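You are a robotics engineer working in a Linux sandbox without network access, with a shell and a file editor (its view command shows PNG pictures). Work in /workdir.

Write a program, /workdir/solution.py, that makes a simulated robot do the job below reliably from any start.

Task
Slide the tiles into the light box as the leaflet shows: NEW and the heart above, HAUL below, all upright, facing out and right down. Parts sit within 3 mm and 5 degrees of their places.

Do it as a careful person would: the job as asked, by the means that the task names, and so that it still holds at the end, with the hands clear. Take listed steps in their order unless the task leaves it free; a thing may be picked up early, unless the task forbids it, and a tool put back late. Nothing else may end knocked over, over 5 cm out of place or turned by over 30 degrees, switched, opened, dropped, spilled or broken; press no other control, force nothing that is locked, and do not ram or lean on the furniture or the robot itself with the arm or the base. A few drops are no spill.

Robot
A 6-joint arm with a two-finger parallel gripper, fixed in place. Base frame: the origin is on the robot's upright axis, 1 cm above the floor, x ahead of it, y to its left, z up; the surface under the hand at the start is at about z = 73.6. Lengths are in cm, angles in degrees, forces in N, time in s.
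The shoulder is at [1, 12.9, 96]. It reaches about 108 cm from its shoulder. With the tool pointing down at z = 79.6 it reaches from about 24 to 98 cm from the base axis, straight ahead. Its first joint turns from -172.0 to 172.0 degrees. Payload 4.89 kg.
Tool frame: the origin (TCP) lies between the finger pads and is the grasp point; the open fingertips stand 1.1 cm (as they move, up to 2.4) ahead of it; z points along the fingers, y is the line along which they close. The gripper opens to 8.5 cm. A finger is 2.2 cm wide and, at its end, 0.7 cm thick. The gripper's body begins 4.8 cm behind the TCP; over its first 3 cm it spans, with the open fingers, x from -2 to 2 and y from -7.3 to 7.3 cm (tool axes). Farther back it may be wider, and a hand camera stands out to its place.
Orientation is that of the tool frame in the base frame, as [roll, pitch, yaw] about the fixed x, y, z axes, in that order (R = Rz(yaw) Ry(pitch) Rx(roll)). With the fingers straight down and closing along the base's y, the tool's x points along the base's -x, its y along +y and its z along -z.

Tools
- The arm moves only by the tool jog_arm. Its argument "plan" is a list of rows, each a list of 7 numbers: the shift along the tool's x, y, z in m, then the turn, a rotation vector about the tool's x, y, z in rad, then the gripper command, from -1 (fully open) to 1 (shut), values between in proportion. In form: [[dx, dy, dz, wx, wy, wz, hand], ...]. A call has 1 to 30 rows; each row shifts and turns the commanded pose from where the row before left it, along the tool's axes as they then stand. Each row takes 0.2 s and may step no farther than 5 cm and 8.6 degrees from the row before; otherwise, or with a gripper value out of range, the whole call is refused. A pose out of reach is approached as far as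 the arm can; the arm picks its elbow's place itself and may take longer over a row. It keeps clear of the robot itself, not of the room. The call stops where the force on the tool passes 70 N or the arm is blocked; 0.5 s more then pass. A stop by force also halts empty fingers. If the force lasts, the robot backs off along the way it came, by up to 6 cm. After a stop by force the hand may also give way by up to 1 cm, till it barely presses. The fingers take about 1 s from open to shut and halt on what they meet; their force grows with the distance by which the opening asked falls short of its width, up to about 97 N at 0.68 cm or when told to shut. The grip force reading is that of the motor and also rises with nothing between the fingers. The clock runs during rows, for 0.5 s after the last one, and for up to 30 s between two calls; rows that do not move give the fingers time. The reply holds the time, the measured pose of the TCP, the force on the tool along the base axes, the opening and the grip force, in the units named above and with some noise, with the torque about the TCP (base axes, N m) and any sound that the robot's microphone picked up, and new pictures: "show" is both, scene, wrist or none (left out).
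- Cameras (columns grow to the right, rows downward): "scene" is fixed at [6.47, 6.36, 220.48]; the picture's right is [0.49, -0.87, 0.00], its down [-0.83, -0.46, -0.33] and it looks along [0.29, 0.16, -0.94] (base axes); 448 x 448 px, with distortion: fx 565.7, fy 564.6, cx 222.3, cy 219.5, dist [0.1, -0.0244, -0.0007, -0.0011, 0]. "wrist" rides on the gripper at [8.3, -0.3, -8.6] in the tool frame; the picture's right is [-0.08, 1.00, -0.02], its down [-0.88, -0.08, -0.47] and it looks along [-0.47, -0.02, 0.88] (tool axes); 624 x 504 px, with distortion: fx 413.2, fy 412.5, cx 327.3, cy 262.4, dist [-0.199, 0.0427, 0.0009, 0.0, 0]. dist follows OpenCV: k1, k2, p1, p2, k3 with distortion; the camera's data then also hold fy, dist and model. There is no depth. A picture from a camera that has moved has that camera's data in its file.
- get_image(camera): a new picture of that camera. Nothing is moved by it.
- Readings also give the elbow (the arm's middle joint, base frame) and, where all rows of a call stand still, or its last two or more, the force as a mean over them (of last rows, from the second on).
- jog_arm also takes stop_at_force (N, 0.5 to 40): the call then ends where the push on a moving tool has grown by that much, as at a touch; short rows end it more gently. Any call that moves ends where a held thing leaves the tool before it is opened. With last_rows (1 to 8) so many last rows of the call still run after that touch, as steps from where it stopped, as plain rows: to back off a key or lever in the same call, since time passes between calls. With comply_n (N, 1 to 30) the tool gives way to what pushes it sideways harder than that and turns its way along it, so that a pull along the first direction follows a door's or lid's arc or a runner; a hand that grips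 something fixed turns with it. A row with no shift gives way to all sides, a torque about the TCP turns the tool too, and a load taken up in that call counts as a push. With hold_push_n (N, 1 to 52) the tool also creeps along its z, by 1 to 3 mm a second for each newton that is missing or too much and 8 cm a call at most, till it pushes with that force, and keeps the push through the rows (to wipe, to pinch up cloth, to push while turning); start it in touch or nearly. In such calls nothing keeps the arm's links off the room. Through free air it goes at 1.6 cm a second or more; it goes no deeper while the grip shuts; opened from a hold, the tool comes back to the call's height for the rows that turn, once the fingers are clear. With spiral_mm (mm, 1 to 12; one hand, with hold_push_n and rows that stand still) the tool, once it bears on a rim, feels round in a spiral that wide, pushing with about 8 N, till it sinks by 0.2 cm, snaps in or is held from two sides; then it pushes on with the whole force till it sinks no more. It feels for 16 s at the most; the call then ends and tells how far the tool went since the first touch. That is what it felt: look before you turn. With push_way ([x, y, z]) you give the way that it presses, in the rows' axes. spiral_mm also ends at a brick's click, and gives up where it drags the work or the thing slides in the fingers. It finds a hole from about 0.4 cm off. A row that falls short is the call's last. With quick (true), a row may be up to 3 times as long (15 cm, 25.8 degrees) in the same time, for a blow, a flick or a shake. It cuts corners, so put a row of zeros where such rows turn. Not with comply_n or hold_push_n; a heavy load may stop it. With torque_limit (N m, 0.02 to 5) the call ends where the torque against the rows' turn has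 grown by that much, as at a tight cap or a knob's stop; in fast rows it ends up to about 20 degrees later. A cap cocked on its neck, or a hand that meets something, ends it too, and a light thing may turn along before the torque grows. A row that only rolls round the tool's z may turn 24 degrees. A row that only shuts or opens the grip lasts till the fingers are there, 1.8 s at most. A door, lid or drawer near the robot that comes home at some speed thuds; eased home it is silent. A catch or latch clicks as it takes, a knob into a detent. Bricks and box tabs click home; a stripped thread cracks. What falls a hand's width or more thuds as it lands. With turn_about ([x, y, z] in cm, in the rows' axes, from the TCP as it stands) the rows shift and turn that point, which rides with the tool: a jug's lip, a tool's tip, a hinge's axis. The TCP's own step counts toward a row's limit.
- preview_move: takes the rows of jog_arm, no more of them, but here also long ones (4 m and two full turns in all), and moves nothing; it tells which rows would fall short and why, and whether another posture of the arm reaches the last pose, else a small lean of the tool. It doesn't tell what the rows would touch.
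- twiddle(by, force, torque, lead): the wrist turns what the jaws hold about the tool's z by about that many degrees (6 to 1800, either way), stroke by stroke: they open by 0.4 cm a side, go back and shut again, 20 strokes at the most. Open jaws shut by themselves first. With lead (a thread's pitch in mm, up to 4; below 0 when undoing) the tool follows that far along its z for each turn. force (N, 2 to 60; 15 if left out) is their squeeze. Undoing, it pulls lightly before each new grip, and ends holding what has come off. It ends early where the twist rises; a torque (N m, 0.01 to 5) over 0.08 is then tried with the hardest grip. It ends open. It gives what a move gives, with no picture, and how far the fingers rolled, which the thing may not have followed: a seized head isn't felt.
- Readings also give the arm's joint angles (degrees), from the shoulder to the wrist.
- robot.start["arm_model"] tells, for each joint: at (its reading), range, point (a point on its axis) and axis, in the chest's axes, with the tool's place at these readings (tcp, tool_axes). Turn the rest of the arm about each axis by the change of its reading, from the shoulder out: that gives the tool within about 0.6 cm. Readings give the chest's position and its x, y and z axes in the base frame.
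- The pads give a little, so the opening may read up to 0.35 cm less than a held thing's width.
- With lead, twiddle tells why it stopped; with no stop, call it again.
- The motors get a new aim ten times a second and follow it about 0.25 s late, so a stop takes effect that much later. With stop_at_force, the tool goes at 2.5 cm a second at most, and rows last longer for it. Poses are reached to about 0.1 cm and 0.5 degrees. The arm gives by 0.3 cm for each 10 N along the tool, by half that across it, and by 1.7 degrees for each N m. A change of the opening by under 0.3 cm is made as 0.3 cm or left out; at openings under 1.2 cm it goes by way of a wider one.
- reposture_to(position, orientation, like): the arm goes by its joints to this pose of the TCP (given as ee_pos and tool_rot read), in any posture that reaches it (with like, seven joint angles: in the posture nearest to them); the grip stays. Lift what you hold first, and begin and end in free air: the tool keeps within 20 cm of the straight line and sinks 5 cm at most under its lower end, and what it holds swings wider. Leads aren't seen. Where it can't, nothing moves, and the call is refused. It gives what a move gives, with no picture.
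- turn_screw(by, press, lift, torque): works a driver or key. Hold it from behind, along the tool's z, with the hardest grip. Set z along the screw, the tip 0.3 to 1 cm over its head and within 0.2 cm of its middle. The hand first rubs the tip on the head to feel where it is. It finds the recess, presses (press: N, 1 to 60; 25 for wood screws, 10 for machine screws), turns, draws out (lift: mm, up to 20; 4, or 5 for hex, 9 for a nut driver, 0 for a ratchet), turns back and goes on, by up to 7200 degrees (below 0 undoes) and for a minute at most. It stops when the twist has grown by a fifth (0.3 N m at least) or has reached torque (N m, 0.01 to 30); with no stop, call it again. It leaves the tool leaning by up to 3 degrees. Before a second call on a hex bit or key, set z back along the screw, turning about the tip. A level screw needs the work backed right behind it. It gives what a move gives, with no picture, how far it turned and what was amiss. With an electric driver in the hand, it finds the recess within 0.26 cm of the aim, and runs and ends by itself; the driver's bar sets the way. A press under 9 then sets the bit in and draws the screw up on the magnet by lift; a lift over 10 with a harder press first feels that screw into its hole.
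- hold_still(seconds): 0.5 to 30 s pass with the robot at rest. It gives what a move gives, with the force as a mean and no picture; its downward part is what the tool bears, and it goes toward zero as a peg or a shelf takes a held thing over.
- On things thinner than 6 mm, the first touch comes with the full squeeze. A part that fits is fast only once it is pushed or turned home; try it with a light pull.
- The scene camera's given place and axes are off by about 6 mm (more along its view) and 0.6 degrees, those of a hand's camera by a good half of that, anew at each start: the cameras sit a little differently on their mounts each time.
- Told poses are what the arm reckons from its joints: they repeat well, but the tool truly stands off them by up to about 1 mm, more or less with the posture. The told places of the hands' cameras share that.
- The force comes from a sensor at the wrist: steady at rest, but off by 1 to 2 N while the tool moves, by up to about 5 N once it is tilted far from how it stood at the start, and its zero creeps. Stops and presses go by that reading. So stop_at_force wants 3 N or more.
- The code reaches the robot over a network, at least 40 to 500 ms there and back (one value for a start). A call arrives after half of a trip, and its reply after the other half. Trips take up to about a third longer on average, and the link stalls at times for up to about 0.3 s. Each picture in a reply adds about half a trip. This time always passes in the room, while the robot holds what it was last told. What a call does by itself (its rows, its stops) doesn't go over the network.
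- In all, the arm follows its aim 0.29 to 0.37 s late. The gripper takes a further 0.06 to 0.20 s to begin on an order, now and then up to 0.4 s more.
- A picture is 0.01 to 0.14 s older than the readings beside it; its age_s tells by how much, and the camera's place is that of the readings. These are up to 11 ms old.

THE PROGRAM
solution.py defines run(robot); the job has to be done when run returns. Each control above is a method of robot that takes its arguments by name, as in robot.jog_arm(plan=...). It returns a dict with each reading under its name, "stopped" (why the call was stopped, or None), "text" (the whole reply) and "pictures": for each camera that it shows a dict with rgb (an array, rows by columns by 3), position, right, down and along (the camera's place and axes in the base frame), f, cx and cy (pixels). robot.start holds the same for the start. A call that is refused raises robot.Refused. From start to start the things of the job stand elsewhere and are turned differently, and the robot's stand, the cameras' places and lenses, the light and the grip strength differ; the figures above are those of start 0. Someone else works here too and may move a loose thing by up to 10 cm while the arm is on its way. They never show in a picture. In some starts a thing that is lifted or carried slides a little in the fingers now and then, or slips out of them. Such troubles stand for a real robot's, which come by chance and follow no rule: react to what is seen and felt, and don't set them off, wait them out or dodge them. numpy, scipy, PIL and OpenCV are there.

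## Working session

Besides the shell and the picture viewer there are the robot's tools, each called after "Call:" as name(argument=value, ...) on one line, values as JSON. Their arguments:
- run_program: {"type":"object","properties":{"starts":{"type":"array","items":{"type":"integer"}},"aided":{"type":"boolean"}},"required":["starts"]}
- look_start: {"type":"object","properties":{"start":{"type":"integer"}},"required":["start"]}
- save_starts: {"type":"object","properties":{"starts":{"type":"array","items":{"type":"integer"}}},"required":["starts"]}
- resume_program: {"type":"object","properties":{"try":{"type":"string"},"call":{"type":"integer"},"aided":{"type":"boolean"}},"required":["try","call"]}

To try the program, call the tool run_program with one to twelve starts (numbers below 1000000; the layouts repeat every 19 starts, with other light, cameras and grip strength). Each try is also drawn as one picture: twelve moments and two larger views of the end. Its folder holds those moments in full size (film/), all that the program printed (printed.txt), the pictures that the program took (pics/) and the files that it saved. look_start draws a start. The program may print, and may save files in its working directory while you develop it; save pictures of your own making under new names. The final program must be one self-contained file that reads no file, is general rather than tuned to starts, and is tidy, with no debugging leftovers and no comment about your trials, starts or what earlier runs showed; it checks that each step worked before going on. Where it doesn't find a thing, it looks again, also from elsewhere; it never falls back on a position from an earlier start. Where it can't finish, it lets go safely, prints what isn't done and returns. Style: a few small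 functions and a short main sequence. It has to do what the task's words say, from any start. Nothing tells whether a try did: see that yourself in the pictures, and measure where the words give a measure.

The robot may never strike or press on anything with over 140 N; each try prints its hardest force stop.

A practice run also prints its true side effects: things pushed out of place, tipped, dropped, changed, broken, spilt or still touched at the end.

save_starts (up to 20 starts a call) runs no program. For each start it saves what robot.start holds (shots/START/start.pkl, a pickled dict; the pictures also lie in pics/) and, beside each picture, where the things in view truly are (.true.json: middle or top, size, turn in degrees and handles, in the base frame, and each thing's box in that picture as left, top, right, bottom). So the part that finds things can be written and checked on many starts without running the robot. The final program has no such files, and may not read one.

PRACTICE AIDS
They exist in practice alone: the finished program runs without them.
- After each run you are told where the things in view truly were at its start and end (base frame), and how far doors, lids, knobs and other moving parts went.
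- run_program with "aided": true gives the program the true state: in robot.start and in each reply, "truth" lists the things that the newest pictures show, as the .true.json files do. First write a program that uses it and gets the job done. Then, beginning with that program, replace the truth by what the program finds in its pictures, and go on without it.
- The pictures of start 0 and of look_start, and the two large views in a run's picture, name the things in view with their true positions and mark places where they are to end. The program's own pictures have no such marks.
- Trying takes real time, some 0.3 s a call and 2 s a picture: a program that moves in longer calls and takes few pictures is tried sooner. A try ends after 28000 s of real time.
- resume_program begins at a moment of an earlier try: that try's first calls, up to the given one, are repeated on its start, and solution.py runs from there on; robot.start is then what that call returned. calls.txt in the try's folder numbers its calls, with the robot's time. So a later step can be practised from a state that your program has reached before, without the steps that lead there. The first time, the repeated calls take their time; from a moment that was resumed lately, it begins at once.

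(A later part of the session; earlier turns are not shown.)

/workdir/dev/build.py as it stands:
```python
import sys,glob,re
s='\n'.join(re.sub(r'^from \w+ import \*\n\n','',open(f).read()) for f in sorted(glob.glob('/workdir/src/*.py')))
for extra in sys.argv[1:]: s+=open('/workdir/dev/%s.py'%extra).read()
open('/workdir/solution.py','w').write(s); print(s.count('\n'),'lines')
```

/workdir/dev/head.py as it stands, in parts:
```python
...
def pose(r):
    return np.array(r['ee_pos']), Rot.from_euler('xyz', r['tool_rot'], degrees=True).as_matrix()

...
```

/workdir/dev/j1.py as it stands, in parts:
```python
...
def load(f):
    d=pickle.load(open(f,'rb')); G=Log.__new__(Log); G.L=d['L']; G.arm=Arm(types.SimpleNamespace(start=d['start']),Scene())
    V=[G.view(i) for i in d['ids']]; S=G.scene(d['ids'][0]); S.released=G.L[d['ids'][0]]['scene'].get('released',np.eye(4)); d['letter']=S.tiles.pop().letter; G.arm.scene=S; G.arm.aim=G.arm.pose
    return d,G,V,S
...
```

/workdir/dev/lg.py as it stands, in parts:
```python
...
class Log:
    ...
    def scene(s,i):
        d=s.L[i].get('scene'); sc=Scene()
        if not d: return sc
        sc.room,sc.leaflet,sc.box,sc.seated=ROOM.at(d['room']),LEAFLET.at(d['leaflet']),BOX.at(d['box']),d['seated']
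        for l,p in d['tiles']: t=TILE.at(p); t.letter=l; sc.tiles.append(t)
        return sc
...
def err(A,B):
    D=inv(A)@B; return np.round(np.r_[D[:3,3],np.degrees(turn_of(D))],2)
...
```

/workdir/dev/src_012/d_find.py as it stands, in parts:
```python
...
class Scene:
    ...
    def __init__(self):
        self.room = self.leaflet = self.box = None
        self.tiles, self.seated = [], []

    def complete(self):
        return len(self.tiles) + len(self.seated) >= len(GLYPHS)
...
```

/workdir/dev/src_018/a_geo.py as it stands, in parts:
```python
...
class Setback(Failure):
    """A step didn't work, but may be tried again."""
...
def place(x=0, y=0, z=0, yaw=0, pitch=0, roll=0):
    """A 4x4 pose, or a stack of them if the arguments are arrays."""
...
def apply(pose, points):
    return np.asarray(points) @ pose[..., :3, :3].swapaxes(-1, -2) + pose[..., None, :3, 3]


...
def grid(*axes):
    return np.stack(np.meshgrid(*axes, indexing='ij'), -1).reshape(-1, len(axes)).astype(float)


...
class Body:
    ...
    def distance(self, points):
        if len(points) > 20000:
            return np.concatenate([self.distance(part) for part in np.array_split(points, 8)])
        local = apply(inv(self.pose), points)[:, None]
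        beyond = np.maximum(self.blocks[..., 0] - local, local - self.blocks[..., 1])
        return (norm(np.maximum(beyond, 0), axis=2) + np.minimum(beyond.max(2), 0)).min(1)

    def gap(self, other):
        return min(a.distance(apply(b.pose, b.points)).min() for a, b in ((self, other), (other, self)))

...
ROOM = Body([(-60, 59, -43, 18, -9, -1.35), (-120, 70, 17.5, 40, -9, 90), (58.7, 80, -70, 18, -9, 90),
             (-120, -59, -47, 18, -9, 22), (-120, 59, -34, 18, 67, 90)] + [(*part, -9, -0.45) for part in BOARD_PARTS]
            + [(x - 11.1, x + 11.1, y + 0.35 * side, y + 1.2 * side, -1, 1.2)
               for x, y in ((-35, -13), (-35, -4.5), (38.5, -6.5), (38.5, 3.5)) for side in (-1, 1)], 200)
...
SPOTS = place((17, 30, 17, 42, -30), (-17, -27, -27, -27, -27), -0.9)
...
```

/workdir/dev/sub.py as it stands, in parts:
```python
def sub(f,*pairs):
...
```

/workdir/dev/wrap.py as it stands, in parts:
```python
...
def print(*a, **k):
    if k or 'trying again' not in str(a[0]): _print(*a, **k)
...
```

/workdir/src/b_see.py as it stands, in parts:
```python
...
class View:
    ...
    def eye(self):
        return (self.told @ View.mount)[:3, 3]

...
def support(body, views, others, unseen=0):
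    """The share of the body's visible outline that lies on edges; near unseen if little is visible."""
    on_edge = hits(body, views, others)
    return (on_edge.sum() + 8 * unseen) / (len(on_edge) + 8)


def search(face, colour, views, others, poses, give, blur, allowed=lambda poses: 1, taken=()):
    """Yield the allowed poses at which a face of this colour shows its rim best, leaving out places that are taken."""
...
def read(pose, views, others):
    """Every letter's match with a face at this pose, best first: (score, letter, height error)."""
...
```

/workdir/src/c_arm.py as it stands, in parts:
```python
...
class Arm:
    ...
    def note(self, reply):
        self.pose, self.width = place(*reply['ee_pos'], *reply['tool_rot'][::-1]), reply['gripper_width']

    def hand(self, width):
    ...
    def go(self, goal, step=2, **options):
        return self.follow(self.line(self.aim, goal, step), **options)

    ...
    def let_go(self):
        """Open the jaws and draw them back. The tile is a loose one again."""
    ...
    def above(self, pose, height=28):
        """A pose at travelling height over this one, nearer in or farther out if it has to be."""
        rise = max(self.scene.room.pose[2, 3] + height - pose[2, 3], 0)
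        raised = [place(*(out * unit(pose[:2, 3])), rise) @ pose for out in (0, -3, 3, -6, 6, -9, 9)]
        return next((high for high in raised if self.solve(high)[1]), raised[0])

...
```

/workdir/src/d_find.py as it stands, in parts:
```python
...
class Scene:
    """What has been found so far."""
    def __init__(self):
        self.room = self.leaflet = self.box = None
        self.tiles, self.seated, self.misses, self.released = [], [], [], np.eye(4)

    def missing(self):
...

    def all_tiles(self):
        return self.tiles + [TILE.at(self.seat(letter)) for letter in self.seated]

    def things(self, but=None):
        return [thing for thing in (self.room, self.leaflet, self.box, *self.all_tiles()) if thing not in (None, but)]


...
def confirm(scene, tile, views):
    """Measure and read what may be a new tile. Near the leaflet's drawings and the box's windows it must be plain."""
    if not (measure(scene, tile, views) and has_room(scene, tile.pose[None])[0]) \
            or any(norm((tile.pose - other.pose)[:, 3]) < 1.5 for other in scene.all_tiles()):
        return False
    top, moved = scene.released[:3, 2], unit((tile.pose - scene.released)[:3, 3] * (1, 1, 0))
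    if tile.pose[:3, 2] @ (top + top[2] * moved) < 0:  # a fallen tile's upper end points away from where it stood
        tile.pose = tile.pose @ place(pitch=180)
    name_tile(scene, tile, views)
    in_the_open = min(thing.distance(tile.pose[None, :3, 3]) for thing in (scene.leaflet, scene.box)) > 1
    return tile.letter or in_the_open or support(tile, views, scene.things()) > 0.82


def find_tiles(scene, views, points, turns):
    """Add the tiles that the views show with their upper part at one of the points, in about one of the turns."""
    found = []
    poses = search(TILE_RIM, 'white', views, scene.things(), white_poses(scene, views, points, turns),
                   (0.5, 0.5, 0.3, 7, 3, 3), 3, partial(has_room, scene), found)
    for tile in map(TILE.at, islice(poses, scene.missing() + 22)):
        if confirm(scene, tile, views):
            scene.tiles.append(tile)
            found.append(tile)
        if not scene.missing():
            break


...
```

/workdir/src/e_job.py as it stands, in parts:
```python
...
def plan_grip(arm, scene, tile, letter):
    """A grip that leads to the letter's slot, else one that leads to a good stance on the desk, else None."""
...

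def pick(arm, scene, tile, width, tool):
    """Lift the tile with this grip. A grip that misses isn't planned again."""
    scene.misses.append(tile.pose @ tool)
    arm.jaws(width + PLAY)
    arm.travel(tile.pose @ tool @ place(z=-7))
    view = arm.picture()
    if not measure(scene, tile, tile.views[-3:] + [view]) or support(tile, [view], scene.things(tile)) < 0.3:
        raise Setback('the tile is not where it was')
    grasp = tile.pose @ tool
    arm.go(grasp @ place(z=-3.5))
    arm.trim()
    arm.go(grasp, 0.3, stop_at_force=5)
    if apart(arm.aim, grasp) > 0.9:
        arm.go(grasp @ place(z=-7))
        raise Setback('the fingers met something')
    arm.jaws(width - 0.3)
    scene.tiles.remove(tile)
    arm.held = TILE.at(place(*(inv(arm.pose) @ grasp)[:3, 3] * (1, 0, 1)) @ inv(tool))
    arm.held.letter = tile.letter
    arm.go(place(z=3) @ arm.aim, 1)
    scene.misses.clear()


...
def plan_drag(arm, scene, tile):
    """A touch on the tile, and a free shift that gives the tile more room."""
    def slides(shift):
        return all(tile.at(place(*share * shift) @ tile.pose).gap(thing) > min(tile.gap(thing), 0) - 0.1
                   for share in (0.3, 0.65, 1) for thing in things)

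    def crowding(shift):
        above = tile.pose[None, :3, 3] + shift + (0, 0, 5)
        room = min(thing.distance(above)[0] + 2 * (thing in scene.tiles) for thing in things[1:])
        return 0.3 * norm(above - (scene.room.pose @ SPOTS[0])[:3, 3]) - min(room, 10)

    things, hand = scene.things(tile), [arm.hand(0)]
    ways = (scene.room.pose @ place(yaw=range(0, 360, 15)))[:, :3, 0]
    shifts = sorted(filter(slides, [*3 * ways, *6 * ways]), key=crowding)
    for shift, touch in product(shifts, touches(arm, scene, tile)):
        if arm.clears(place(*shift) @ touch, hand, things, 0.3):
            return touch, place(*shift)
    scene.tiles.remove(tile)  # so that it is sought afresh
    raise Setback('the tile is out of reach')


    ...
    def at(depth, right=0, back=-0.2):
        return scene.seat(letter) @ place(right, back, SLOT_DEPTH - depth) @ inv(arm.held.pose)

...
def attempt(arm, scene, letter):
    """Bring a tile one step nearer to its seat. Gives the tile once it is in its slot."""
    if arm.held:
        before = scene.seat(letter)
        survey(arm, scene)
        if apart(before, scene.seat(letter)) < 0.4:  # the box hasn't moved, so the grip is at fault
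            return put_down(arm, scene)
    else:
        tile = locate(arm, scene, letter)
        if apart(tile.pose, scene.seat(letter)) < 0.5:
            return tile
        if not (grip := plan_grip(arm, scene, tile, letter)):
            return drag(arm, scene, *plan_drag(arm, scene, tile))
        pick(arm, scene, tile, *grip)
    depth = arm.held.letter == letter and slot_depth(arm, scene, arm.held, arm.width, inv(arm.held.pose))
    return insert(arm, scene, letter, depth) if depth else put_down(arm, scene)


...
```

View /workdir/dev/a.png

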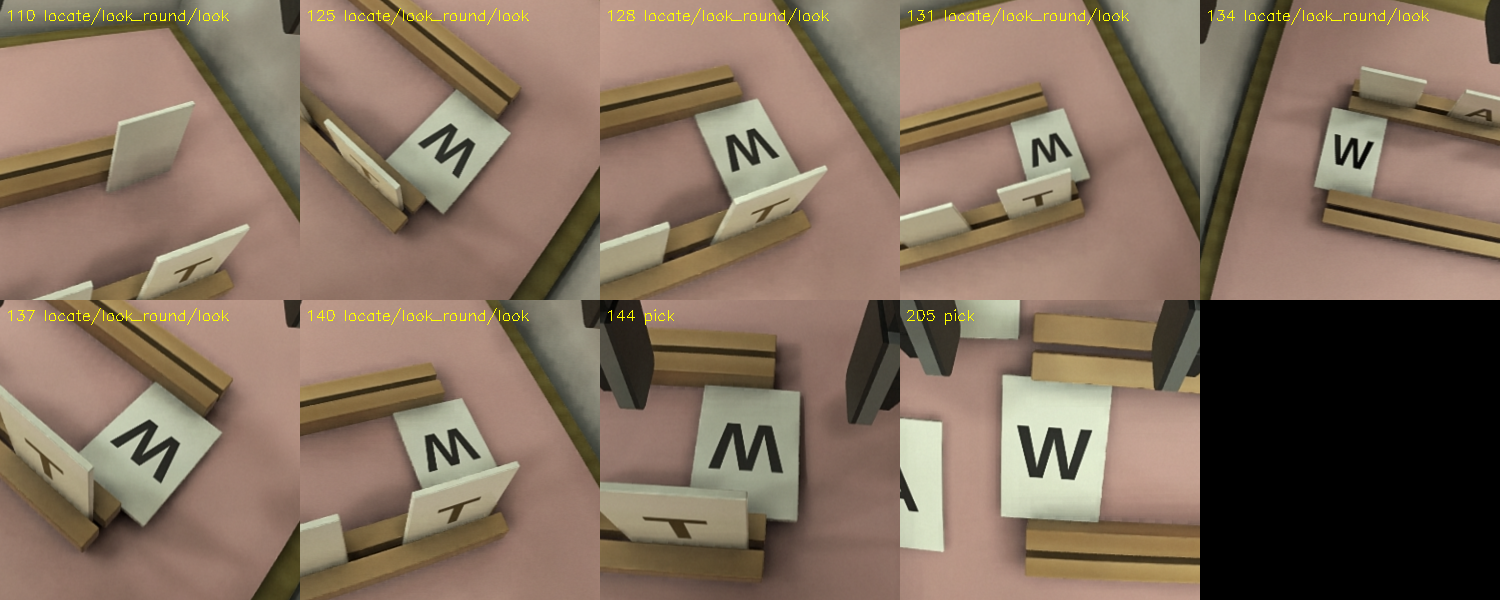

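```bash
cd /workdir/dev && python3 - <<'E'
import glob,re,numpy as np
R=[]
for f in sorted(glob.glob('../runs/0[12]*/trace.txt')):
    L=[l for l in open(f) if ' pick/' in l and 'PIC' not in l]
    for a,b in zip(L,L[1:]):
        if 'pick/jaws/go' in a and ' pick/go ' in b:
            F=[eval(re.findall(r'\[[^\]]*\]',x)[2]) for x in (a,b)]; w=float(a.split(']')[3].split()[0]); R.append((w,*F[0],*F[1]))
            if F[1][2]<-3.5 or abs(np.array(F[0])).max()>8: print(f[8:21],b.split()[1],w,F)
R=np.array(R); print(len(R),(R[:,0]>1).sum())
E
awk '$2>405' ../runs/023_start3039/trace.txt | grep -E "SETBACK|INJECT|plan_|FAIL| survey \("  | cut -c1-150 | sed 's/   */ /g' | awk '/FAIL W/{f=1} f' | head -70
```

```text
012_start15/t 105 7.19 [[0.6, 0.1, 8.9], [1.0, 0.1, -1.1]]
012_start5/tr 140 5.0 [[1.3, 3.2, 0.2], [1.6, 2.7, -3.8]]
012_start5/tr 420 5.0 [[1.7, 2.4, -0.2], [1.2, 2.8, -3.9]]
012_start5/tr 454 5.0 [[-0.8, 1.5, 0.7], [1.5, 1.5, -3.8]]
012_start5/tr 516 5.0 [[1.3, 2.8, -3.6], [1.2, 2.7, -4.3]]
013_start2001 115 4.99 [[1.7, -0.9, 9.5], [0.5, -0.8, -0.4]]
013_start2001 346 7.2 [[2.3, -1.3, 8.8], [1.9, -3.0, 0.1]]
013_start2001 380 4.99 [[2.6, -4.0, 8.8], [2.0, -3.6, 0.2]]
013_start2001 426 4.99 [[5.3, -4.1, 10.5], [2.0, -3.5, 0.6]]
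013_start2001 461 4.99 [[0.3, -2.2, 10.4], [2.3, -3.4, 0.5]]
013_start2001 538 4.99 [[-3.3, 0.5, 9.3], [-0.5, 2.2, -0.7]]
013_start2001 579 4.99 [[2.9, -1.4, 8.6], [2.3, -3.2, 0.9]]
013_start2001 730 4.99 [[2.5, -0.8, 11.3], [1.9, -3.7, 0.6]]
013_start2002 105 4.99 [[-0.3, 2.1, 11.5], [-0.5, -0.8, -0.6]]
013_start2002 346 4.99 [[-3.0, -0.9, 12.2], [1.8, 0.5, -2.6]]
013_start2002 379 4.99 [[0.5, -1.0, 10.1], [1.4, 0.6, -2.2]]
013_start2002 495 4.99 [[0.8, 0.9, 9.8], [-0.7, -0.6, -0.9]]
013_start2002 531 4.99 [[-2.1, 0.7, 9.2], [1.4, 0.7, -1.6]]
013_start2002 914 4.99 [[0.3, 1.4, 8.1], [1.3, -0.2, -1.0]]
013_start2002 1131 0.29 [[1.1, 1.0, -2.2], [2.3, 1.0, -3.6]]
013_start2002 1199 4.99 [[-0.9, 1.5, 9.4], [1.7, -0.4, -2.4]]
013_start2002 1339 4.99 [[-0.6, 2.8, 10.1], [0.8, -0.2, -2.9]]
013_start2003 405 5.0 [[-1.5, 1.6, 10.7], [-1.8, -0.2, -1.8]]
013_start2004 214 4.99 [[1.0, 0.3, 9.7], [-0.9, -1.2, -0.2]]
013_start2004 564 0.27 [[0.1, 0.5, -4.5], [0.0, 0.7, -4.6]]
013_start2004 677 4.99 [[2.6, 2.7, 3.9], [1.2, 0.3, -3.7]]
013_start2006 208 5.0 [[-2.2, -1.7, 10.0], [-0.7, -2.2, 1.2]]
013_start2006 321 5.0 [[-5.7, -3.6, 10.9], [-1.5, -2.3, 1.4]]
013_start2006 605 5.0 [[-2.6, -1.5, 9.0], [-3.9, -0.3, -0.4]]
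013_start2006 719 5.0 [[-0.2, -2.3, 8.7], [-1.2, -1.5, 2.0]]
013_start2006 1009 5.0 [[-4.1, -2.4, 9.5], [-1.3, -1.3, 2.4]]
013_start2007 123 5.0 [[0.3, -1.6, 13.9], [2.2, 0.3, 3.8]]
013_start2007 177 7.2 [[0.5, 1.5, 10.9], [-0.7, 0.6, -0.4]]
013_start2007 624 5.0 [[0.6, -2.1, 12.4], [0.7, -0.7, 3.9]]
013_start2007 702 5.0 [[-0.2, -1.3, 13.5], [2.3, 0.1, 3.7]]
013_start2007 747 5.0 [[0.2, -1.1, 14.6], [1.9, 0.3, 4.2]]
013_start2007 926 5.0 [[-2.8, 0.1, 17.0], [2.3, 0.0, 4.3]]
013_start2008 161 4.99 [[-0.1, -0.6, 9.7], [-0.6, 0.8, -1.1]]
013_start2008 313 4.99 [[-2.5, -0.8, 8.2], [-0.3, -0.4, -0.8]]
013_start2008 349 4.99 [[-0.4, 1.7, 11.3], [-0.1, 0.2, -1.6]]
013_start2008 459 4.99 [[-2.4, -0.4, 10.6], [-0.6, 0.4, -1.0]]
013_start2010 445 5.0 [[-0.6, -0.9, 9.9], [-0.1, 0.3, 0.0]]
016_start2013 522 4.99 [[-1.0, -3.0, 10.6], [-0.4, -1.1, 0.4]]
016_start2015 143 5.01 [[2.2, 0.2, 9.0], [1.4, -0.3, 0.5]]
016_start2015 249 5.01 [[0.2, 2.2, 10.8], [0.5, -0.5, -0.1]]
016_start2016 221 4.99 [[1.7, 1.7, 8.5], [0.0, 0.1, -0.2]]
016_start2016 363 4.99 [[0.5, 1.3, 9.2], [-0.9, -0.1, -0.5]]
018_start2017 137 4.99 [[-2.0, -1.2, 10.7], [0.7, 0.0, -1.2]]
018_start2017 627 4.99 [[-2.8, -0.3, 11.5], [-0.5, 0.9, 0.0]]
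018_start2017 702 4.99 [[1.0, -0.3, 9.2], [-0.2, 1.1, 0.9]]
018_start2018 283 5.0 [[2.4, -1.7, 8.1], [0.7, 0.0, -0.8]]
018_start2018 317 5.0 [[2.0, 4.3, 4.3], [-0.3, 2.8, -3.6]]
018_start2018 344 5.0 [[1.1, 3.9, 3.7], [-0.4, 2.9, -4.4]]
018_start2018 383 5.0 [[5.3, -1.5, 9.4], [3.8, -0.3, 0.8]]
018_start2018 626 5.0 [[0.6, -0.3, 9.9], [4.2, -0.4, 1.4]]
018_start2020 241 7.2 [[-2.5, -2.2, 10.5], [-0.4, -0.8, 0.2]]
018_start2021 255 5.0 [[-0.8, -2.5, 11.2], [0.5, -1.8, 0.8]]
018_start2021 717 5.0 [[-1.5, -0.3, 8.2], [0.1, 0.0, 0.2]]
018_start2021 742 5.0 [[1.3, 1.2, 8.1], [0.2, 0.1, -0.8]]
018_start2023 553 5.0 [[-2.9, 0.8, 10.4], [-2.4, 0.6, 0.5]]
023_start3014 106 7.18 [[-1.5, -0.5, 11.0], [0.9, -1.0, 0.1]]
023_start3014 450 5.02 [[4.0, 2.0, 8.7], [4.6, 0.6, 0.3]]
023_start3026 232 4.99 [[-1.9, 2.8, 10.4], [0.6, 1.5, 0.0]]
023_start3039 149 5.0 [[-4.7, -0.5, 4.2], [-2.6, 2.9, -18.1]]
023_start3039 179 5.0 [[-4.6, -2.0, 6.1], [-2.3, 2.7, -19.0]]
023_start3039 210 5.0 [[-4.6, -0.3, 3.6], [-3.0, 2.1, -18.7]]
023_start3039 241 5.0 [[-4.7, 0.1, 4.1], [-2.7, 2.9, -19.1]]
023_start3039 333 5.0 [[-4.2, -0.1, 3.6], [-2.8, 2.1, -19.4]]
023_start3039 365 5.0 [[-4.4, 0.4, 1.7], [-2.7, 2.1, -19.3]]
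023_start3039 396 7.2 [[-1.0, -0.9, 1.4], [5.0, -5.1, -17.5]]
023_start3039 787 7.2 [[-0.6, 1.5, 8.2], [0.0, 0.0, -1.2]]
023_start3039 999 5.0 [[0.0, 0.6, 8.3], [0.2, 0.6, -1.1]]
023_start3040 117 5.0 [[1.6, 2.9, 10.1], [0.3, 0.7, 1.5]]
023_start3057 513 5.01 [[-3.5, -2.5, 9.2], [-1.2, 0.6, -0.6]]
710 255
1161.8 440 FAIL W could not be fitted
1239.3 463 plan_grip heart [-56.02 -14.22 3.49 -0. 0. 172.86] True 0.3 [ 0.34 0. -0.94] [-0.94 0. -0.34] [0s]
1271.0 478 SETBACK the slot is not where it was
1340.8 505 survey (array([ -2.72, -13.2 , -0.26, -0.2 , 0.33, -6.73]), array([-33.91, -2.6 , 0.62, -30. , -0.02, -0.03]), array([ 0.05, 0
1426.3 527 plan_grip None [52.42 -2.11 0.09 90. 0. 13.08] False 7.2 [ 0.21 -0.98 0. ] [-0.98 -0.21 0. ] [1s]
1479.8 552 plan_grip None [ 29.84 -26.97 -1.2 90. 0. 179.96] False 7.2 [-0. -1. -0.] [ 1. -0. 0.] [2s]
1531.8 576 plan_grip None [ 29.97 -26.94 -1.15 90. 0. 179.64] False 7.2 [-0. -1. -0.] [ 1. -0. 0.] [2s]
1584.1 600 plan_grip None [ 30.07 -26.88 -1.17 90. 0. -179.72] False 7.2 [-0. -1. -0.] [ 1. -0. 0.] [2s]
1635.9 624 plan_grip None [ 30.09 -26.92 -1.17 90. 0. -179.89] False 7.2 [-0. -1. -0.] [ 1. -0. 0.] [2s]
1687.8 648 plan_grip None [ 30.08 -26.92 -1.16 90. 0. 179.42] False 7.2 [-0. -1. -0.] [ 1. -0. 0.] [2s]
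1739.7 672 plan_grip None [ 30.05 -26.94 -1.2 90. 0. -179.68] False 7.2 [-0. -1. -0.] [ 1. -0. 0.] [2s]
1791.8 696 plan_grip None [ 30.07 -26.96 -1.13 90. 0. 179.47] False 5 [ 0. -1. -0.] [-0. -0. 1.] [3s]
1852.5 721 plan_grip None [ 29.98 -27.02 -1.16 90. 0. -179.7 ] False 7.2 [-0. -1. -0.] [ 1. -0. 0.] [2s]
1904.8 745 plan_grip None [ 30.07 -26.99 -1.14 90. 0. 179.51] False 5 [ 0. -1. -0.] [-0. -0. 1.] [2s]
1915.5 749 SETBACK the tile is not where it was
1928.9 755 plan_grip None [ 30.07 -26.99 -1.12 90. 0. 179.55] False 5 [ 0. -1. -0.] [-0. 0. -1.] [3s]
1978.3 779 plan_grip None [ 29.92 -26.98 -1.15 90. 0. 179.93] False 7.2 [-0. -1. -0.] [ 1. -0. 0.] [2s]
2030.5 803 plan_grip None [ 30.09 -26.93 -1.14 90. 0. -179.92] False 5 [ 0. -1. -0.] [-0. -0. 1.] [2s]
2041.2 807 SETBACK the tile is not where it was
2054.7 813 plan_grip None [ 30.1 -26.97 -1.1 90. 0. -179.98] False 5 [ 0. -1. -0.] [-0. 0. -1.] [3s]
2090.8 828 FAIL H could not be fitted
2103.8 837 plan_grip None [ 29.96 -26.97 -1.16 90. 0. -179.85] False 7.2 [-0. -1. -0.] [ 1. -0. 0.] [2s]
2156.5 861 plan_grip None [ 29.9 -26.98 -1.14 90. 0. -179.79] False 5 [ 0. -1. -0.] [-0. -0. 1.] [2s]
2167.2 865 SETBACK the tile is not where it was
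2180.7 871 plan_grip None [ 29.92 -26.98 -1.16 90. 0. -179.82] False 7.2 [-0. -1. -0.] [ 1. -0. 0.] [2s]
2232.9 895 plan_grip None [ 30.09 -26.95 -1.14 90. 0. 180. ] False 7.2 [-0. -1. -0.] [ 1. -0. 0.] [2s]
2285.3 919 plan_grip None [ 30.09 -26.99 -1.16 90. 0. -179.94] False 7.2 [-0. -1. -0.] [ 1. -0. 0.] [2s]
2337.5 943 plan_grip None [ 30.13 -26.94 -1.16 90. 0. 179.98] False 7.2 [-0. -1. -0.] [ 1. -0. 0.] [2s]
2390.1 967 plan_grip None [ 30.03 -26.89 -1.16 90. 0. 179.56] False 7.2 [-0. -1. -0.] [ 1. -0. 0.] [2s]
2441.9 991 plan_grip None [ 30.06 -26.88 -1.14 90. 0. 179.78] False 5 [ 0. -1. -0.] [-0. -0. 1.] [2s]
2501.9 1016 plan_grip None [ 29.91 -27.05 -1.16 90. 0. 179.97] False 7.2 [-0. -1. -0.] [ 1. -0. 0.] [2s]
2509.7 1020 SETBACK the tile is not where it was
2520.9 1026 plan_grip None [ 29.93 -27.06 -1.13 90. 0. 179.98] False 5 [ 0. -1. -0.] [-0. -0. 1.] [3s]
2532.0 1030 SETBACK the tile is not where it was
2545.5 1036 plan_grip None [ 29.92 -27.05 -1.14 90. 0. 180. ] False 7.2 [-0. -1. -0.] [-1. 0. -0.] [2s]
2596.7 1060 plan_grip None [ 30.01 -26.83 -1.19 90. 0. 179.99] False 7.2 [-0. -1. -0.] [ 1. -0. 0.] [2s]
2649.2 1084 plan_grip None [ 30.02 -26.88 -1.14 90. 0. -179.97] False 5 [ 0. -1. -0.] [-0. -0. 1.] [2s]
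2709.3 1109 plan_grip None [ 29.93 -27. -1.14 90. 0. -179.89] False 7.2 [-0. -1. -0.] [ 1. -0. 0.] [2s]
2746.2 1124 FAIL A could not be fitted
2765.6 1131 plan_grip U [ -45.01 -12.77 3.24 -0. 0. -179.96] True 0.3 [ 0. 0. -1.] [-1. 0. -0.] [0s]
2864.1 1172 plan_grip L [ -37.46 -4.34 3.26 0. 0. -179.74] True 0.3 [ 0. 0. -1.] [-1. 0. -0.] [0s]
```

```bash
cd /workdir/dev && python3 - <<'E'
import glob,re,numpy as np
for f in sorted(glob.glob('../runs/01[68]*/trace.txt')+glob.glob('../runs/02*/trace.txt')):
    t=open(f).read(); m=re.search(r' find_racked (\w+\(.*)',t)
    if m: print(f[17:21],np.mean([float(x) for x in re.findall(r',([-\d.]+)\)',m[1])]).round(2),[eval(x)[2] for x in re.findall(r'survey \(array\((\[[^\]]*\])',t)],end=' | ')
E
awk '$2>=745 && $2<=749' ../runs/023_start3039/trace.txt | cut -c1-200
```

```text
2011 3.66 [-0.05] | 2012 3.6 [-0.16, -0.14] | 2013 3.64 [-0.1] | 2014 3.57 [-0.0] | 2015 3.56 [-0.08, -0.06] | 2016 3.63 [0.05, 0.03] | 2017 3.65 [0.08] | 2018 3.61 [-0.0, 0.02] | 2019 3.71 [0.04, 0.11] | 2020 3.64 [-0.01, 0.04, 0.01] | 2021 3.7 [0.04, 0.03, 0.05] | 2022 3.65 [0.08, 0.11, 0.09] | 2023 3.66 [-0.0, -0.01] | 3003 3.58 [-0.0, 0.07, 0.0] | 3007 3.7 [0.05] | 3014 3.61 [0.04, 0.09] | 3021 3.67 [0.06] | 3026 3.71 [0.07, 0.06] | 3039 3.56 [-0.14, -0.26] | 3040 3.73 [0.07, 0.05] | 3049 3.62 [-0.06, -0.08, -0.09] | 3057 3.58 [-0.22, -0.18] | 3071 3.65 [0.03] | 1904.8  745 measure (True, None, array([ 30.07, -26.99,  -1.14,  90.  ,   0.  , 179.51]), [0.89, 0.89]) [0s]
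1904.8  745 look_round L(-24.6,0.5,3.0) T(40.6,-14.5,-0.1) W(44.3,-1.5,1.6) U(-44.9,-12.8,3.1) L(-37.4,-4.4,3.1) O(-43.1,-4.4,3.1) None(30.1,-27.0,-1.1) [1s]
1904.8  745 plan_grip None [ 30.07 -26.99  -1.14  90.     0.   179.51] False 5 [ 0. -1. -0.] [-0. -0.  1.] [2s]
1908.9  745       pick/jaws/go 2 [42.11, 0.82, 87.54] [-174.1, 6.0, -151.8] [0.1, 0.1, -0.5] 6.33   
1914.4  746       pick/travel 23 [44.66, 0.71, 83.71] [179.9, 0.0, 43.7] [-0.1, 0.3, -0.6] 6.33   
1915.5  747       pick/picture/go 2 [44.65, 0.71, 83.71] [179.9, 0.0, 43.7] [0.1, 0.4, -0.7] 6.33   
1915.5  748       PIC pick/picture w[44.43 -1.45  1.66] y134 t89 h[25.19  2.18 -1.24] y-131 t90 a[ 30.25 -27.06  -1.24] y133 t90 t[ 40.67 -14.47  -0.04] y-93 t90
1915.5  749 measure (True, None, array([ 30.08, -26.99,  -1.12,  90.  ,  -0.  , 179.36]), [0.62, 0.89, 0.89, 0.3]) [0s]
1915.5  749 SETBACK the tile is not where it was
1915.5  749 choose ('H', None) [1s]
1923.8  749       locate/look_round/look 29 [42.59, -6.19, 90.36] [171.3, 17.8, -118.2] [0.1, 0.7, -1.1] 8.53   
```

```bash
cd /workdir/dev && grep -m2 -E "measure \(True, None, array\(\[ *-24\.[5-7]" ../runs/023_start3039/trace.txt | cut -c1-170; python3 - <<'E'
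from sub import sub
sub('src/d_find.py',
('    in_the_open = ','def find_tiles'),
'''    on_leaflet, on_box = (thing.distance(tile.pose[None, :3, 3])[0] < 1.5 for thing in (scene.leaflet, scene.box))
    return not (on_leaflet or on_box and not tile.letter) or support(tile, views, scene.things()) > 0.82


''',
'''        self.tiles, self.seated, self.misses, self.released = [], [], [], np.eye(4)
''','''        self.tiles, self.seated = [], []
        self.misses, self.wedged, self.released = [], False, np.eye(4)
''')
sub('src/c_arm.py',
'''        self.pose, self.width = place(*reply['ee_pos'], *reply['tool_rot'][::-1]), reply['gripper_width']
''','''        self.pose = place(*reply['ee_pos'], *reply['tool_rot'][::-1])
        self.width, self.load = reply['gripper_width'], -reply['wrist_force'][2]
''')
sub('src/e_job.py',
'''    arm.go(place(z=3) @ arm.aim, 1)
    scene.misses.clear()
''','''    scene.wedged = not lift(arm)
    if scene.wedged:
        raise Setback('the tile is wedged')
    scene.misses.clear()
''',
'def pick(','''def lift(arm):
    """Raise the held tile by stages. If it pulls back, leave it where it was and give False."""
    low = arm.aim
    for rise in (0.6, 1.4, 3):
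        arm.go(place(z=rise) @ low, 1)
        if arm.load > 9:
            arm.go(low, 0.2)
            arm.let_go()
            return False
    return True


def pick(''',
'''        return 0.3 * norm(above - (scene.room.pose @ SPOTS[0])[:3, 3]) - min(room, 10)
''','''        tried = any(norm((above[0] - miss[:3, 3])[:2]) < 4 for miss in scene.misses)
        return 0.3 * norm(above - (scene.room.pose @ SPOTS[0])[:3, 3]) - min(room, 10) + 4 * tried
''',
'''        if not (grip := plan_grip(arm, scene, tile, letter)):
''','''        by_a_rail = tile.at(place(z=0.8) @ tile.pose).gap(scene.room) < 0.5
        if scene.wedged and by_a_rail or not (grip := plan_grip(arm, scene, tile, letter)):
''',
'''    scene.tiles.remove(tile)  # so that it is sought afresh
''','''    scene.tiles.remove(tile)  # so that it is sought afresh
    scene.wedged = False
''')
E
cat resume.py; sed -n 120,126p ../runs/023_start3039/calls.txt | cut -c1-150
```

```text
def _run(robot):
    scene = Scene(); arm = Arm(robot, scene); arm.go(place(z=max(106 - arm.aim[2, 3], 0)) @ arm.aim)
    views = survey(arm, scene); todo = unseated(arm, scene, list(SEATS)); scene.seated = [l for l in SEATS if l not in todo]
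    find_racked(arm, scene, views)
    look_round(arm, scene, apply(scene.room.pose, [(-26, -9, 2)])[0], None)
    for letter in todo:
        if letter in [t.letter for t in scene.tiles if t.pose[2, 2] > .99]: continue
        try: fit_tile(arm, scene, letter)
        except Failure as e: print('FAIL', e); _p('FAIL', e)
ATTEMPTS = 8
120 287.5 s jog_arm
121 289.4 s jog_arm
122 291.1 s jog_arm
123 296.0 s jog_arm
124 297.1 s jog_arm
125 297.2 s get_image
126 300.7 s jog_arm
```

```bash
cd /workdir/dev && sed -i 's/\[0\] < 1.5 for thing in (scene.leaflet/[0] < 1 for thing in (scene.leaflet/' ../src/d_find.py && sed -i 's/(-26, -9, 2)/(48, -2, 2)/; s/ATTEMPTS = 8/ATTEMPTS = 12/' resume.py && cd .. && python3 dev/build.py wrap resume
```

```text
1094 lines
```

Call:
resume_program(try="023_start3039", call=122, aided=true)

```text
start 3039: the program ran to its end; ended at 291 s after 0 calls; force stops 0; side effects: none; picture: runs/024_start3039/film.png
truly, at the start (base frame, cm): light box middle [40.2, 35.1, 82.9], turned -49.0 degrees; letter n tile middle [75.2, 28.1, 79.3], turned -39.0 degrees; letter e tile middle [11.7, 66.1, 79.3], turned 135.0 degrees; letter w tile middle [87.4, 15.9, 79.3], turned 146.0 degrees; heart tile middle [8.3, 60.6, 79.3], turned 141.0 degrees; letter h tile middle [69.0, 20.3, 79.3], turned -39.0 degrees; letter a tile middle [75.2, 15.3, 79.3], turned 141.0 degrees; letter u tile middle [13.8, 56.2, 79.3], turned 141.0 degrees; letter l tile middle [25.3, 57.8, 79.3], turned 141.0 degrees; letter o tile middle [19.1, 62.8, 79.3], turned -39.0 degrees; title sign leaflet middle [30.3, 68.9, 89.0], turned -39.0 degrees
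truly, at the end (base frame, cm): light box middle [40.2, 35.1, 82.9], turned -49.0 degrees; letter n tile middle [35.4, 42.2, 88.7], turned -49.0 degrees; letter e tile middle [39.2, 37.9, 88.7], turned -49.0 degrees; letter w tile middle [86.2, 12.9, 76.1], turned 141.0 degrees; heart tile middle [8.3, 60.6, 79.3], turned 141.0 degrees; letter h tile middle [69.0, 20.3, 79.3], turned -39.0 degrees; letter a tile middle [75.2, 15.3, 79.3], turned 141.0 degrees; letter u tile middle [13.8, 56.2, 79.3], turned 141.0 degrees; letter l tile middle [25.3, 57.8, 79.3], turned 141.0 degrees; letter t tile middle [81.5, 10.3, 79.3], turned -39.0 degrees
Traceback (most recent call last):
  File "solution.py", line 1081, in run
    try: _run(_Robot(robot))
         ~~~~^^^^^^^^^^^^^^^
  File "solution.py", line 1086, in _run
    scene = Scene(); arm = Arm(robot, scene); arm.go(place(z=max(106 - arm.aim[2, 3], 0)) @ arm.aim)
                           ~~~^^^^^^^^^^^^^^
  File "solution.py", line 1076, in _ai
    def _ai(s, *a): _ainit(s, *a); _S['arm'] = s
                    ~~~~~~^^^^^^^
  File "solution.py", line 375, in __init__
    self.camera = apply(inv(self.pose), [robot.start['pictures']['wrist']['position']])[0]
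                                         ~~~~~~~~~~~~~~~~~~~~~~~^^^^^^^^^
KeyError: 'wrist'

t 0 calls 1 cpu 1 MB 96 []
```

```bash
cd /workdir; r=$(ls -d runs/* | tail -1); grep -E "SETBACK|plan_|FAIL|lift|drag/go|Error| insert \(" $r/trace.txt | cut -c1-230 | sed 's/   */ /g' | head -70
```

```text
KeyError: 'wrist'
```

Call:
resume_program(try="023_start3039", call=125, aided=true)

```text
start 3039: the program ran to its end; ended at 1705 s after 460 calls; force stops 0; side effects: none; picture: runs/025_start3039/film.png
truly, at the start (base frame, cm): light box middle [40.2, 35.1, 82.9], turned -49.0 degrees; letter n tile middle [75.2, 28.1, 79.3], turned -39.0 degrees; letter e tile middle [11.7, 66.1, 79.3], turned 135.0 degrees; letter w tile middle [87.4, 15.9, 79.3], turned 146.0 degrees; heart tile middle [8.3, 60.6, 79.3], turned 141.0 degrees; letter h tile middle [69.0, 20.3, 79.3], turned -39.0 degrees; letter a tile middle [75.2, 15.3, 79.3], turned 141.0 degrees; letter u tile middle [13.8, 56.2, 79.3], turned 141.0 degrees; letter l tile middle [25.3, 57.8, 79.3], turned 141.0 degrees; letter o tile middle [19.1, 62.8, 79.3], turned -39.0 degrees; title sign leaflet middle [30.3, 68.9, 89.0], turned -39.0 degrees
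truly, at the end (base frame, cm): light box middle [39.8, 34.6, 82.9], turned -48.0 degrees; letter n tile middle [34.9, 41.6, 88.7], turned -48.0 degrees; letter e tile middle [38.7, 37.4, 88.7], turned -48.0 degrees; letter w tile middle [68.0, 27.4, 75.8], turned 142.0 degrees; heart tile middle [7.4, 59.5, 79.3], turned 142.0 degrees; letter h tile middle [68.9, 20.4, 79.3], turned -38.0 degrees; letter a tile middle [75.2, 15.5, 79.3], turned 142.0 degrees; letter u tile middle [12.9, 55.0, 79.3], turned 142.0 degrees; letter l tile middle [24.5, 57.1, 79.3], turned 142.0 degrees; letter o tile middle [18.0, 61.7, 79.3], turned -38.0 degrees; title sign leaflet middle [29.4, 68.2, 89.0], turned -38.0 degrees; pink backdrop board middle [48.7, 44.1, 76.0], turned -38.0 degrees
FAIL W could not be fitted
FAIL heart could not be fitted
t 1704.9 calls 461 cpu 493 MB 428 ['N', 'E']
```

```bash
cd /workdir; r=$(ls -d runs/* | tail -1); grep -E "SETBACK|plan_|FAIL|lift|drag/go|Error| insert \(" $r/trace.txt | cut -c1-230 | sed 's/   */ /g' | head -70
```

```text
 488.8 68 plan_grip W [ 48.59 -1.51 0.32 -86.61 -0.43 179.93] False 5 [ 0. 1. -0.] [-0. 0. 1.] [2s]
 504.7 76 _run/pick/lift/go 2 [85.04, 11.63, 77.95] [179.5, -3.2, -128.5] [5.0, 0.0, -8.8] 5.0 
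 505.9 77 _run/pick/lift/go 2 [84.91, 11.52, 78.19] [179.5, -3.4, -128.6] [1.8, -2.4, -17.6] 5.0 
 508.4 78 _run/pick/lift/go 9 [84.93, 11.52, 77.99] [179.3, -3.3, -128.6] [-5.2, -3.5, 4.1] 5.0 
 510.3 79 _run/pick/lift/let_go/jaws/go 2 [84.92, 11.51, 77.98] [179.3, -3.2, -128.6] [0.2, 0.1, -0.1] 6.33 
 512.0 80 _run/pick/lift/let_go/go 5 [85.29, 11.85, 85.74] [179.3, -3.9, -128.6] [-0.2, 0.4, -0.7] 6.33 
 512.0 81 SETBACK the tile is wedged
 520.1 87 plan_drag (array([ 48.53, -1.74, 0.35, -90. , -0. , 179.95]), array([ 48.53, -1.74, 0.34, -180. , 0. , -141.49]), array([-6., 0., 0.])) [6s]
 537.8 89 _run/drag/go 30 [86.02, 12.89, 78.69] [179.8, -0.4, -179.8] [-0.3, 0.2, 0.4] 0.0 stopped in row 29: the force on the tool changed b 
 544.3 90 _run/drag/go 29 [81.32, 16.49, 78.13] [180.0, -0.1, -179.9] [2.6, -3.0, 5.6] 0.0 
 546.0 91 _run/drag/go 5 [81.19, 16.72, 84.78] [180.0, -0.1, -179.9] [-0.4, -0.3, -0.9] 0.0 
 555.6 98 plan_drag (array([ 48.52, -1.7 , 0.39, -90. , 0. , 179.78]), array([ 48.52, -1.7 , 0.38, 180. , 0. , -51.49]), array([-6., 0., 0.])) [6s]
 573.3 100 _run/drag/go 30 [85.93, 13.06, 78.63] [179.6, 0.1, -90.0] [0.3, -0.2, 0.4] 0.0 stopped in row 25: the force on the tool changed b 
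 579.8 101 _run/drag/go 29 [81.15, 16.64, 78.42] [179.6, 0.0, -90.0] [1.0, -1.2, 2.9] 0.0 
 581.5 102 _run/drag/go 5 [81.27, 16.7, 85.01] [180.0, 0.1, -90.0] [-0.1, 0.2, -0.8] 0.0 
 619.5 121 plan_drag (array([ 45.1 , -1.65, 0.13, -90. , -0. , -179.48]), array([ 45.1 , -1.65, 0.12, -180. , 0. , -96.49]), array([-6., 0., 0.])) [6s]
 636.3 123 _run/drag/go 30 [83.34, 15.14, 78.41] [-179.9, 0.2, -135.0] [0.0, 0.0, 0.7] 0.0 stopped in row 28: the force on the tool changed b 
 642.8 124 _run/drag/go 29 [78.89, 18.9, 78.41] [-179.8, 0.2, -135.0] [1.1, -0.4, 2.9] 0.0 
 644.5 125 _run/drag/go 5 [78.58, 18.91, 84.71] [179.9, -0.1, -135.0] [0.1, 0.1, -0.6] 0.0 
 690.4 145 plan_drag (array([ 41.68, -1.67, 0.14, -90. , -0. , -179.91]), array([ 41.68, -1.67, 0.14, -180. , 0. , -96.49]), array([-6., 0., 0.])) [7s]
 707.5 147 _run/drag/go 30 [80.53, 17.23, 78.4] [179.7, 0.2, -135.2] [0.3, 0.0, 0.9] 0.0 stopped in row 27: the force on the tool changed b 
 714.0 148 _run/drag/go 29 [76.05, 21.0, 78.41] [179.9, 0.2, -135.1] [1.0, -2.0, 4.2] 0.0 
 715.7 149 _run/drag/go 5 [75.98, 20.97, 84.72] [180.0, -0.2, -134.8] [-0.2, 0.1, -0.7] 0.0 
 757.8 168 plan_drag (array([ 37.59, -1.65, 0.13, -90. , 0. , 179.27]), array([ 37.59, -1.65, 0.13, -180. , 0. , -96.49]), array([-6., 0., 0.])) [7s]
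 775.0 170 _run/drag/go 30 [77.56, 19.86, 78.42] [179.9, 0.0, -134.9] [0.1, 0.3, 0.8] 0.0 stopped in row 27: the force on the tool changed b 
 779.5 171 _run/drag/go 29 [74.75, 22.18, 78.42] [180.0, -0.2, -135.0] [0.4, -0.2, 0.3] 0.0 stopped in row 20: the force on the tool changed b 
 781.2 172 _run/drag/go 5 [72.79, 23.51, 84.92] [180.0, -0.2, -135.0] [0.2, 0.1, -0.4] 0.0 
 821.6 191 plan_drag (array([ 35.41, -1.66, 0.16, -90. , 0. , 179.32]), array([ 35.41, -1.66, 0.15, -180. , 0. , -96.49]), array([-6., 0., 0.])) [7s]
 839.4 193 _run/drag/go 30 [75.87, 21.15, 78.44] [179.9, 0.2, -135.1] [0.1, 0.4, 0.7] 0.0 stopped in row 29: the force on the tool changed b 
 845.9 194 _run/drag/go 29 [71.26, 24.88, 78.42] [180.0, 0.2, -135.1] [2.0, -0.9, 5.0] 0.0 
 847.8 195 _run/drag/go 5 [71.11, 24.88, 84.75] [-179.9, -0.4, -135.1] [0.0, 0.3, -0.3] 0.0 
 890.2 217 plan_drag (array([ 31.58, -1.66, 0.16, -90. , 0. , 179.82]), array([ 31.58, -1.66, 0.15, -180. , 0. , -96.49]), array([-6., 0., 0.])) [8s]
 908.6 219 _run/drag/go 30 [72.86, 23.58, 78.41] [179.8, -0.1, -135.1] [0.0, 0.5, 0.9] 0.0 stopped in row 27: the force on the tool changed b 
 911.9 220 _run/drag/go 29 [71.01, 25.02, 78.44] [179.7, -0.1, -135.0] [-0.6, 0.2, 0.1] 0.0 stopped in row 14: the force on the tool changed b 
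 913.6 221 _run/drag/go 5 [68.09, 27.3, 84.93] [-179.7, 0.0, -135.1] [0.3, 0.0, -0.6] 0.0 
 953.3 240 plan_drag (array([ 30.02, -1.8 , 0.36, -90. , 0. , 179.63]), array([ 30.02, -1.8 , 0.35, -180. , 0. , -141.49]), array([-6., 0., 0.])) [9s]
 974.1 242 _run/drag/go 30 [71.54, 24.41, 78.43] [-179.6, 0.1, 179.8] [0.1, -0.5, 0.3] 0.0 stopped in row 30: the force on the tool changed b 
 978.1 243 _run/drag/go 29 [68.95, 26.38, 78.44] [-179.6, 0.0, 179.8] [-0.3, 0.0, 0.9] 0.0 stopped in row 18: the force on the tool changed b 
 979.8 244 _run/drag/go 5 [66.84, 28.14, 85.11] [-179.6, 0.1, 179.8] [0.1, 0.0, -0.6] 0.0 
1020.3 263 plan_drag (array([ 28.06, -1.67, 0.18, -90. , 0. , 179.69]), array([ 28.06, -1.67, 0.17, -180. , 0. , -96.49]), array([-6., 0., 0.])) [8s]
1039.5 265 _run/drag/go 30 [70.07, 25.73, 78.43] [179.9, 0.1, -135.1] [0.0, -0.2, 0.6] 0.0 stopped in row 29: the force on the tool changed b 
1046.0 266 _run/drag/go 29 [65.67, 29.43, 77.23] [-179.6, 0.2, -135.1] [3.2, -2.9, 6.0] 0.0 
1047.7 267 _run/drag/go 5 [65.22, 29.51, 84.71] [179.8, 0.1, -135.1] [0.1, 0.2, -1.0] 0.0 
1086.9 286 plan_drag (array([ 26.4 , -1.6 , 0.3 , -89.35, 16.62, 179.96]), array([ 26.4 , -1.6 , 0.29, 180. , 0. , -51.49]), array([-5.8 , -1.55, 0. ])) [10s]
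1108.9 288 _run/drag/go 30 [68.68, 26.87, 78.42] [179.5, 0.2, -90.0] [0.5, 0.2, 0.3] 0.0 stopped in row 27: the force on the tool changed b 
1115.4 289 _run/drag/go 29 [63.2, 29.36, 77.24] [179.9, 0.0, -90.0] [2.2, -1.3, 3.3] 0.0 
1117.1 290 _run/drag/go 5 [63.14, 29.19, 84.83] [179.7, 0.1, -90.1] [0.1, 0.1, -1.0] 0.0 
1155.2 309 plan_drag (array([ 25.53, -1.58, 0.03, -89.29, 18.78, 179.99]), array([ 25.53, -1.58, 0.03, -180. , 0. , -96.49]), array([-5.2, -3. , 0. ])) [12s]
1177.6 311 _run/drag/go 30 [68.09, 27.44, 78.44] [179.7, 0.1, -134.8] [-0.3, 0.3, 0.5] 0.0 stopped in row 25: the force on the tool changed b 
1184.1 312 _run/drag/go 29 [62.28, 28.18, 77.23] [-180.0, 0.2, -134.7] [3.9, 0.3, 5.3] 0.0 
1185.8 313 _run/drag/go 5 [62.02, 28.27, 84.56] [179.8, 0.0, -135.2] [0.1, -0.1, -0.9] 0.0 
1185.8 314 FAIL W could not be fitted
1238.4 332 plan_drag (array([-42.06, -12.95, 3.58, 0. , -0. , 179.72]), array([ -42.06, -12.95, 5.58, -180. , 0. , -141.49]), array([-0., -6., 0.])) [13s]
1258.9 334 _run/drag/go 30 [8.16, 60.81, 85.32] [-179.8, -0.3, 179.9] [-0.4, 0.2, 0.3] 0.0 stopped in row 14: the force on the tool changed b 
1265.4 335 _run/drag/go 29 [4.47, 56.05, 81.69] [-179.8, -0.3, 179.9] [0.0, 0.4, 0.1] 0.0 
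1267.3 336 _run/drag/go 6 [4.38, 55.89, 90.41] [180.0, -0.3, 179.9] [0.1, 0.4, -1.0] 0.0 
1277.3 343 plan_drag (array([ -42.07, -13.16, 3.41, -0. , -0. , -179.75]), array([ -42.07, -13.16, 5.4 , -180. , 0. , -96.49]), array([-0., -6., 0.])) [12s]
1296.5 345 _run/drag/go 30 [8.01, 60.38, 85.33] [179.9, 0.1, -135.0] [0.1, 0.3, 0.4] 0.0 stopped in row 12: the force on the tool changed b 
1303.0 346 _run/drag/go 29 [4.21, 55.85, 81.4] [179.9, 0.1, -135.0] [0.4, 0.7, 0.0] 0.0 
1304.9 347 _run/drag/go 6 [4.28, 55.7, 90.19] [179.9, 0.2, -135.0] [0.2, 0.2, -0.5] 0.0 
1313.6 354 plan_drag (array([ -42.07, -13.17, 3.56, -4.72, -0.2 , -179.82]), array([-42.06, -13.33, 5.55, 180. , 0. , -6.49]), array([-0., -6., 0.])) [12s]
1336.1 356 _run/drag/go 30 [8.02, 60.3, 85.31] [179.7, 0.0, -45.4] [0.0, 0.4, 0.6] 0.0 stopped in row 14: the force on the tool changed b 
1342.7 357 _run/drag/go 29 [4.4, 55.53, 80.68] [-179.9, 0.0, -45.0] [0.2, 0.6, -0.3] 0.0 
1344.6 358 _run/drag/go 6 [4.08, 55.55, 90.43] [-179.9, 0.0, -45.0] [-0.5, 0.5, -0.6] 0.0 
1353.2 365 plan_drag (array([ -42.06, -13.21, 3.59, -4.76, -0.19, -179.94]), array([-42.06, -13.37, 5.58, 180. , 0. , 83.51]), array([-0., -6., 0.])) [12s]
1378.1 367 _run/drag/go 30 [7.9, 60.25, 85.33] [-179.9, 0.3, 44.8] [0.4, 0.4, 0.4] 0.0 stopped in row 14: the force on the tool changed b 
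1384.6 368 _run/drag/go 29 [4.11, 55.7, 81.24] [-179.9, 0.3, 44.8] [0.1, 0.3, -0.5] 0.0 
1386.5 369 _run/drag/go 6 [4.12, 55.44, 90.42] [179.8, -0.1, 44.8] [-0.1, -0.1, -0.6] 0.0 
1397.8 376 plan_drag (array([ -42.09, -13.17, 3.54, -4.81, -0.04, -179.84]), array([ -42.09, -13.34, 5.53, -180. , 0. , 173.51]), array([-0., -6., 0.])) [12s]
1419.5 378 _run/drag/go 30 [7.86, 60.27, 85.32] [179.9, 0.0, 134.9] [-0.2, 0.2, 0.3] 0.0 stopped in row 14: the force on the tool changed b 
```

```bash
cd /workdir/dev && export OMP_NUM_THREADS=1 && python3 - <<'E'
from sub import sub
sub('src/d_find.py',
'''        self.tiles, self.seated = [], []
        self.misses, self.wedged, self.released = [], False, np.eye(4)
''','''        self.tiles, self.seated, self.misses, self.released = [], [], [], np.eye(4)
''',
'''    def all_tiles(self):''','''    def wedged(self, pose):
        """Whether a tile at this pose butts against a rack at both ends."""
        return all(self.room.distance(apply(pose, grid((-2, 0, 2), 0, end))).min() < 0 for end in (-4.2, 4.2))

    def all_tiles(self):''')
sub('src/e_job.py',
'''    scene.wedged = not lift(arm)
    if scene.wedged:
        raise Setback('the tile is wedged')
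''','''    lift(arm)
''',
('def lift(','def pick('),'''def lift(arm):
    """Raise the held tile by stages. If it pulls back, leave it where it was."""
    low = arm.aim
    for rise in (0.5, 1, 1.6, 3):
        arm.go(place(z=rise) @ low, 1)
        if arm.load > 8:
            arm.go(low, 0.2)
            arm.let_go()
            raise Setback('the tile is stuck')


''',
'''        return 0.3 * norm(above - (scene.room.pose @ SPOTS[0])[:3, 3]) - min(room, 10) + 4 * tried
''','''        return (0.3 * norm(above - (scene.room.pose @ SPOTS[0])[:3, 3]) - min(room, 10)
                + 4 * tried + 10 * scene.wedged(place(*shift) @ tile.pose))
''',
'''        by_a_rail = tile.at(place(z=0.8) @ tile.pose).gap(scene.room) < 0.5
        if scene.wedged and by_a_rail or''','''        if scene.wedged(tile.pose) or''',
'''    scene.wedged = False
''','')
E
cat > m7.py <<'E'
from lg import *
for f in sorted(glob.glob('cases/*.pose')):
    d=pickle.load(open(f[:-4]+'pkl','rb')); S=Scene(); S.room=ROOM.at(d['L'][d['ids'][0]]['scene']['room']); l,p=pickle.load(open(f,'rb'))
    if S.wedged(p): print(f,err(S.room.pose,p))
S.room=ROOM
for f in sorted(glob.glob('../runs/0[12]*/trace.txt')):
    for m in re.finditer(r'(\d+) plan_grip \w+ \[([^\]]*)\]',open(f).read()):
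        v=list(map(float,m[2].split()))
        if len(v)==6 and S.wedged(place(*v[:3],*v[:2:-1])): print(f[8:21],m[0])
E
python3 m7.py; cd ..; python3 dev/build.py wrap resume
```

```text
1093 linesTraceback (most recent call last):
  File "/workdir/dev/m7.py", line 8, in <module>
    v=list(map(float,m[2].split()))
ValueError: could not convert string to float: '1s'
```

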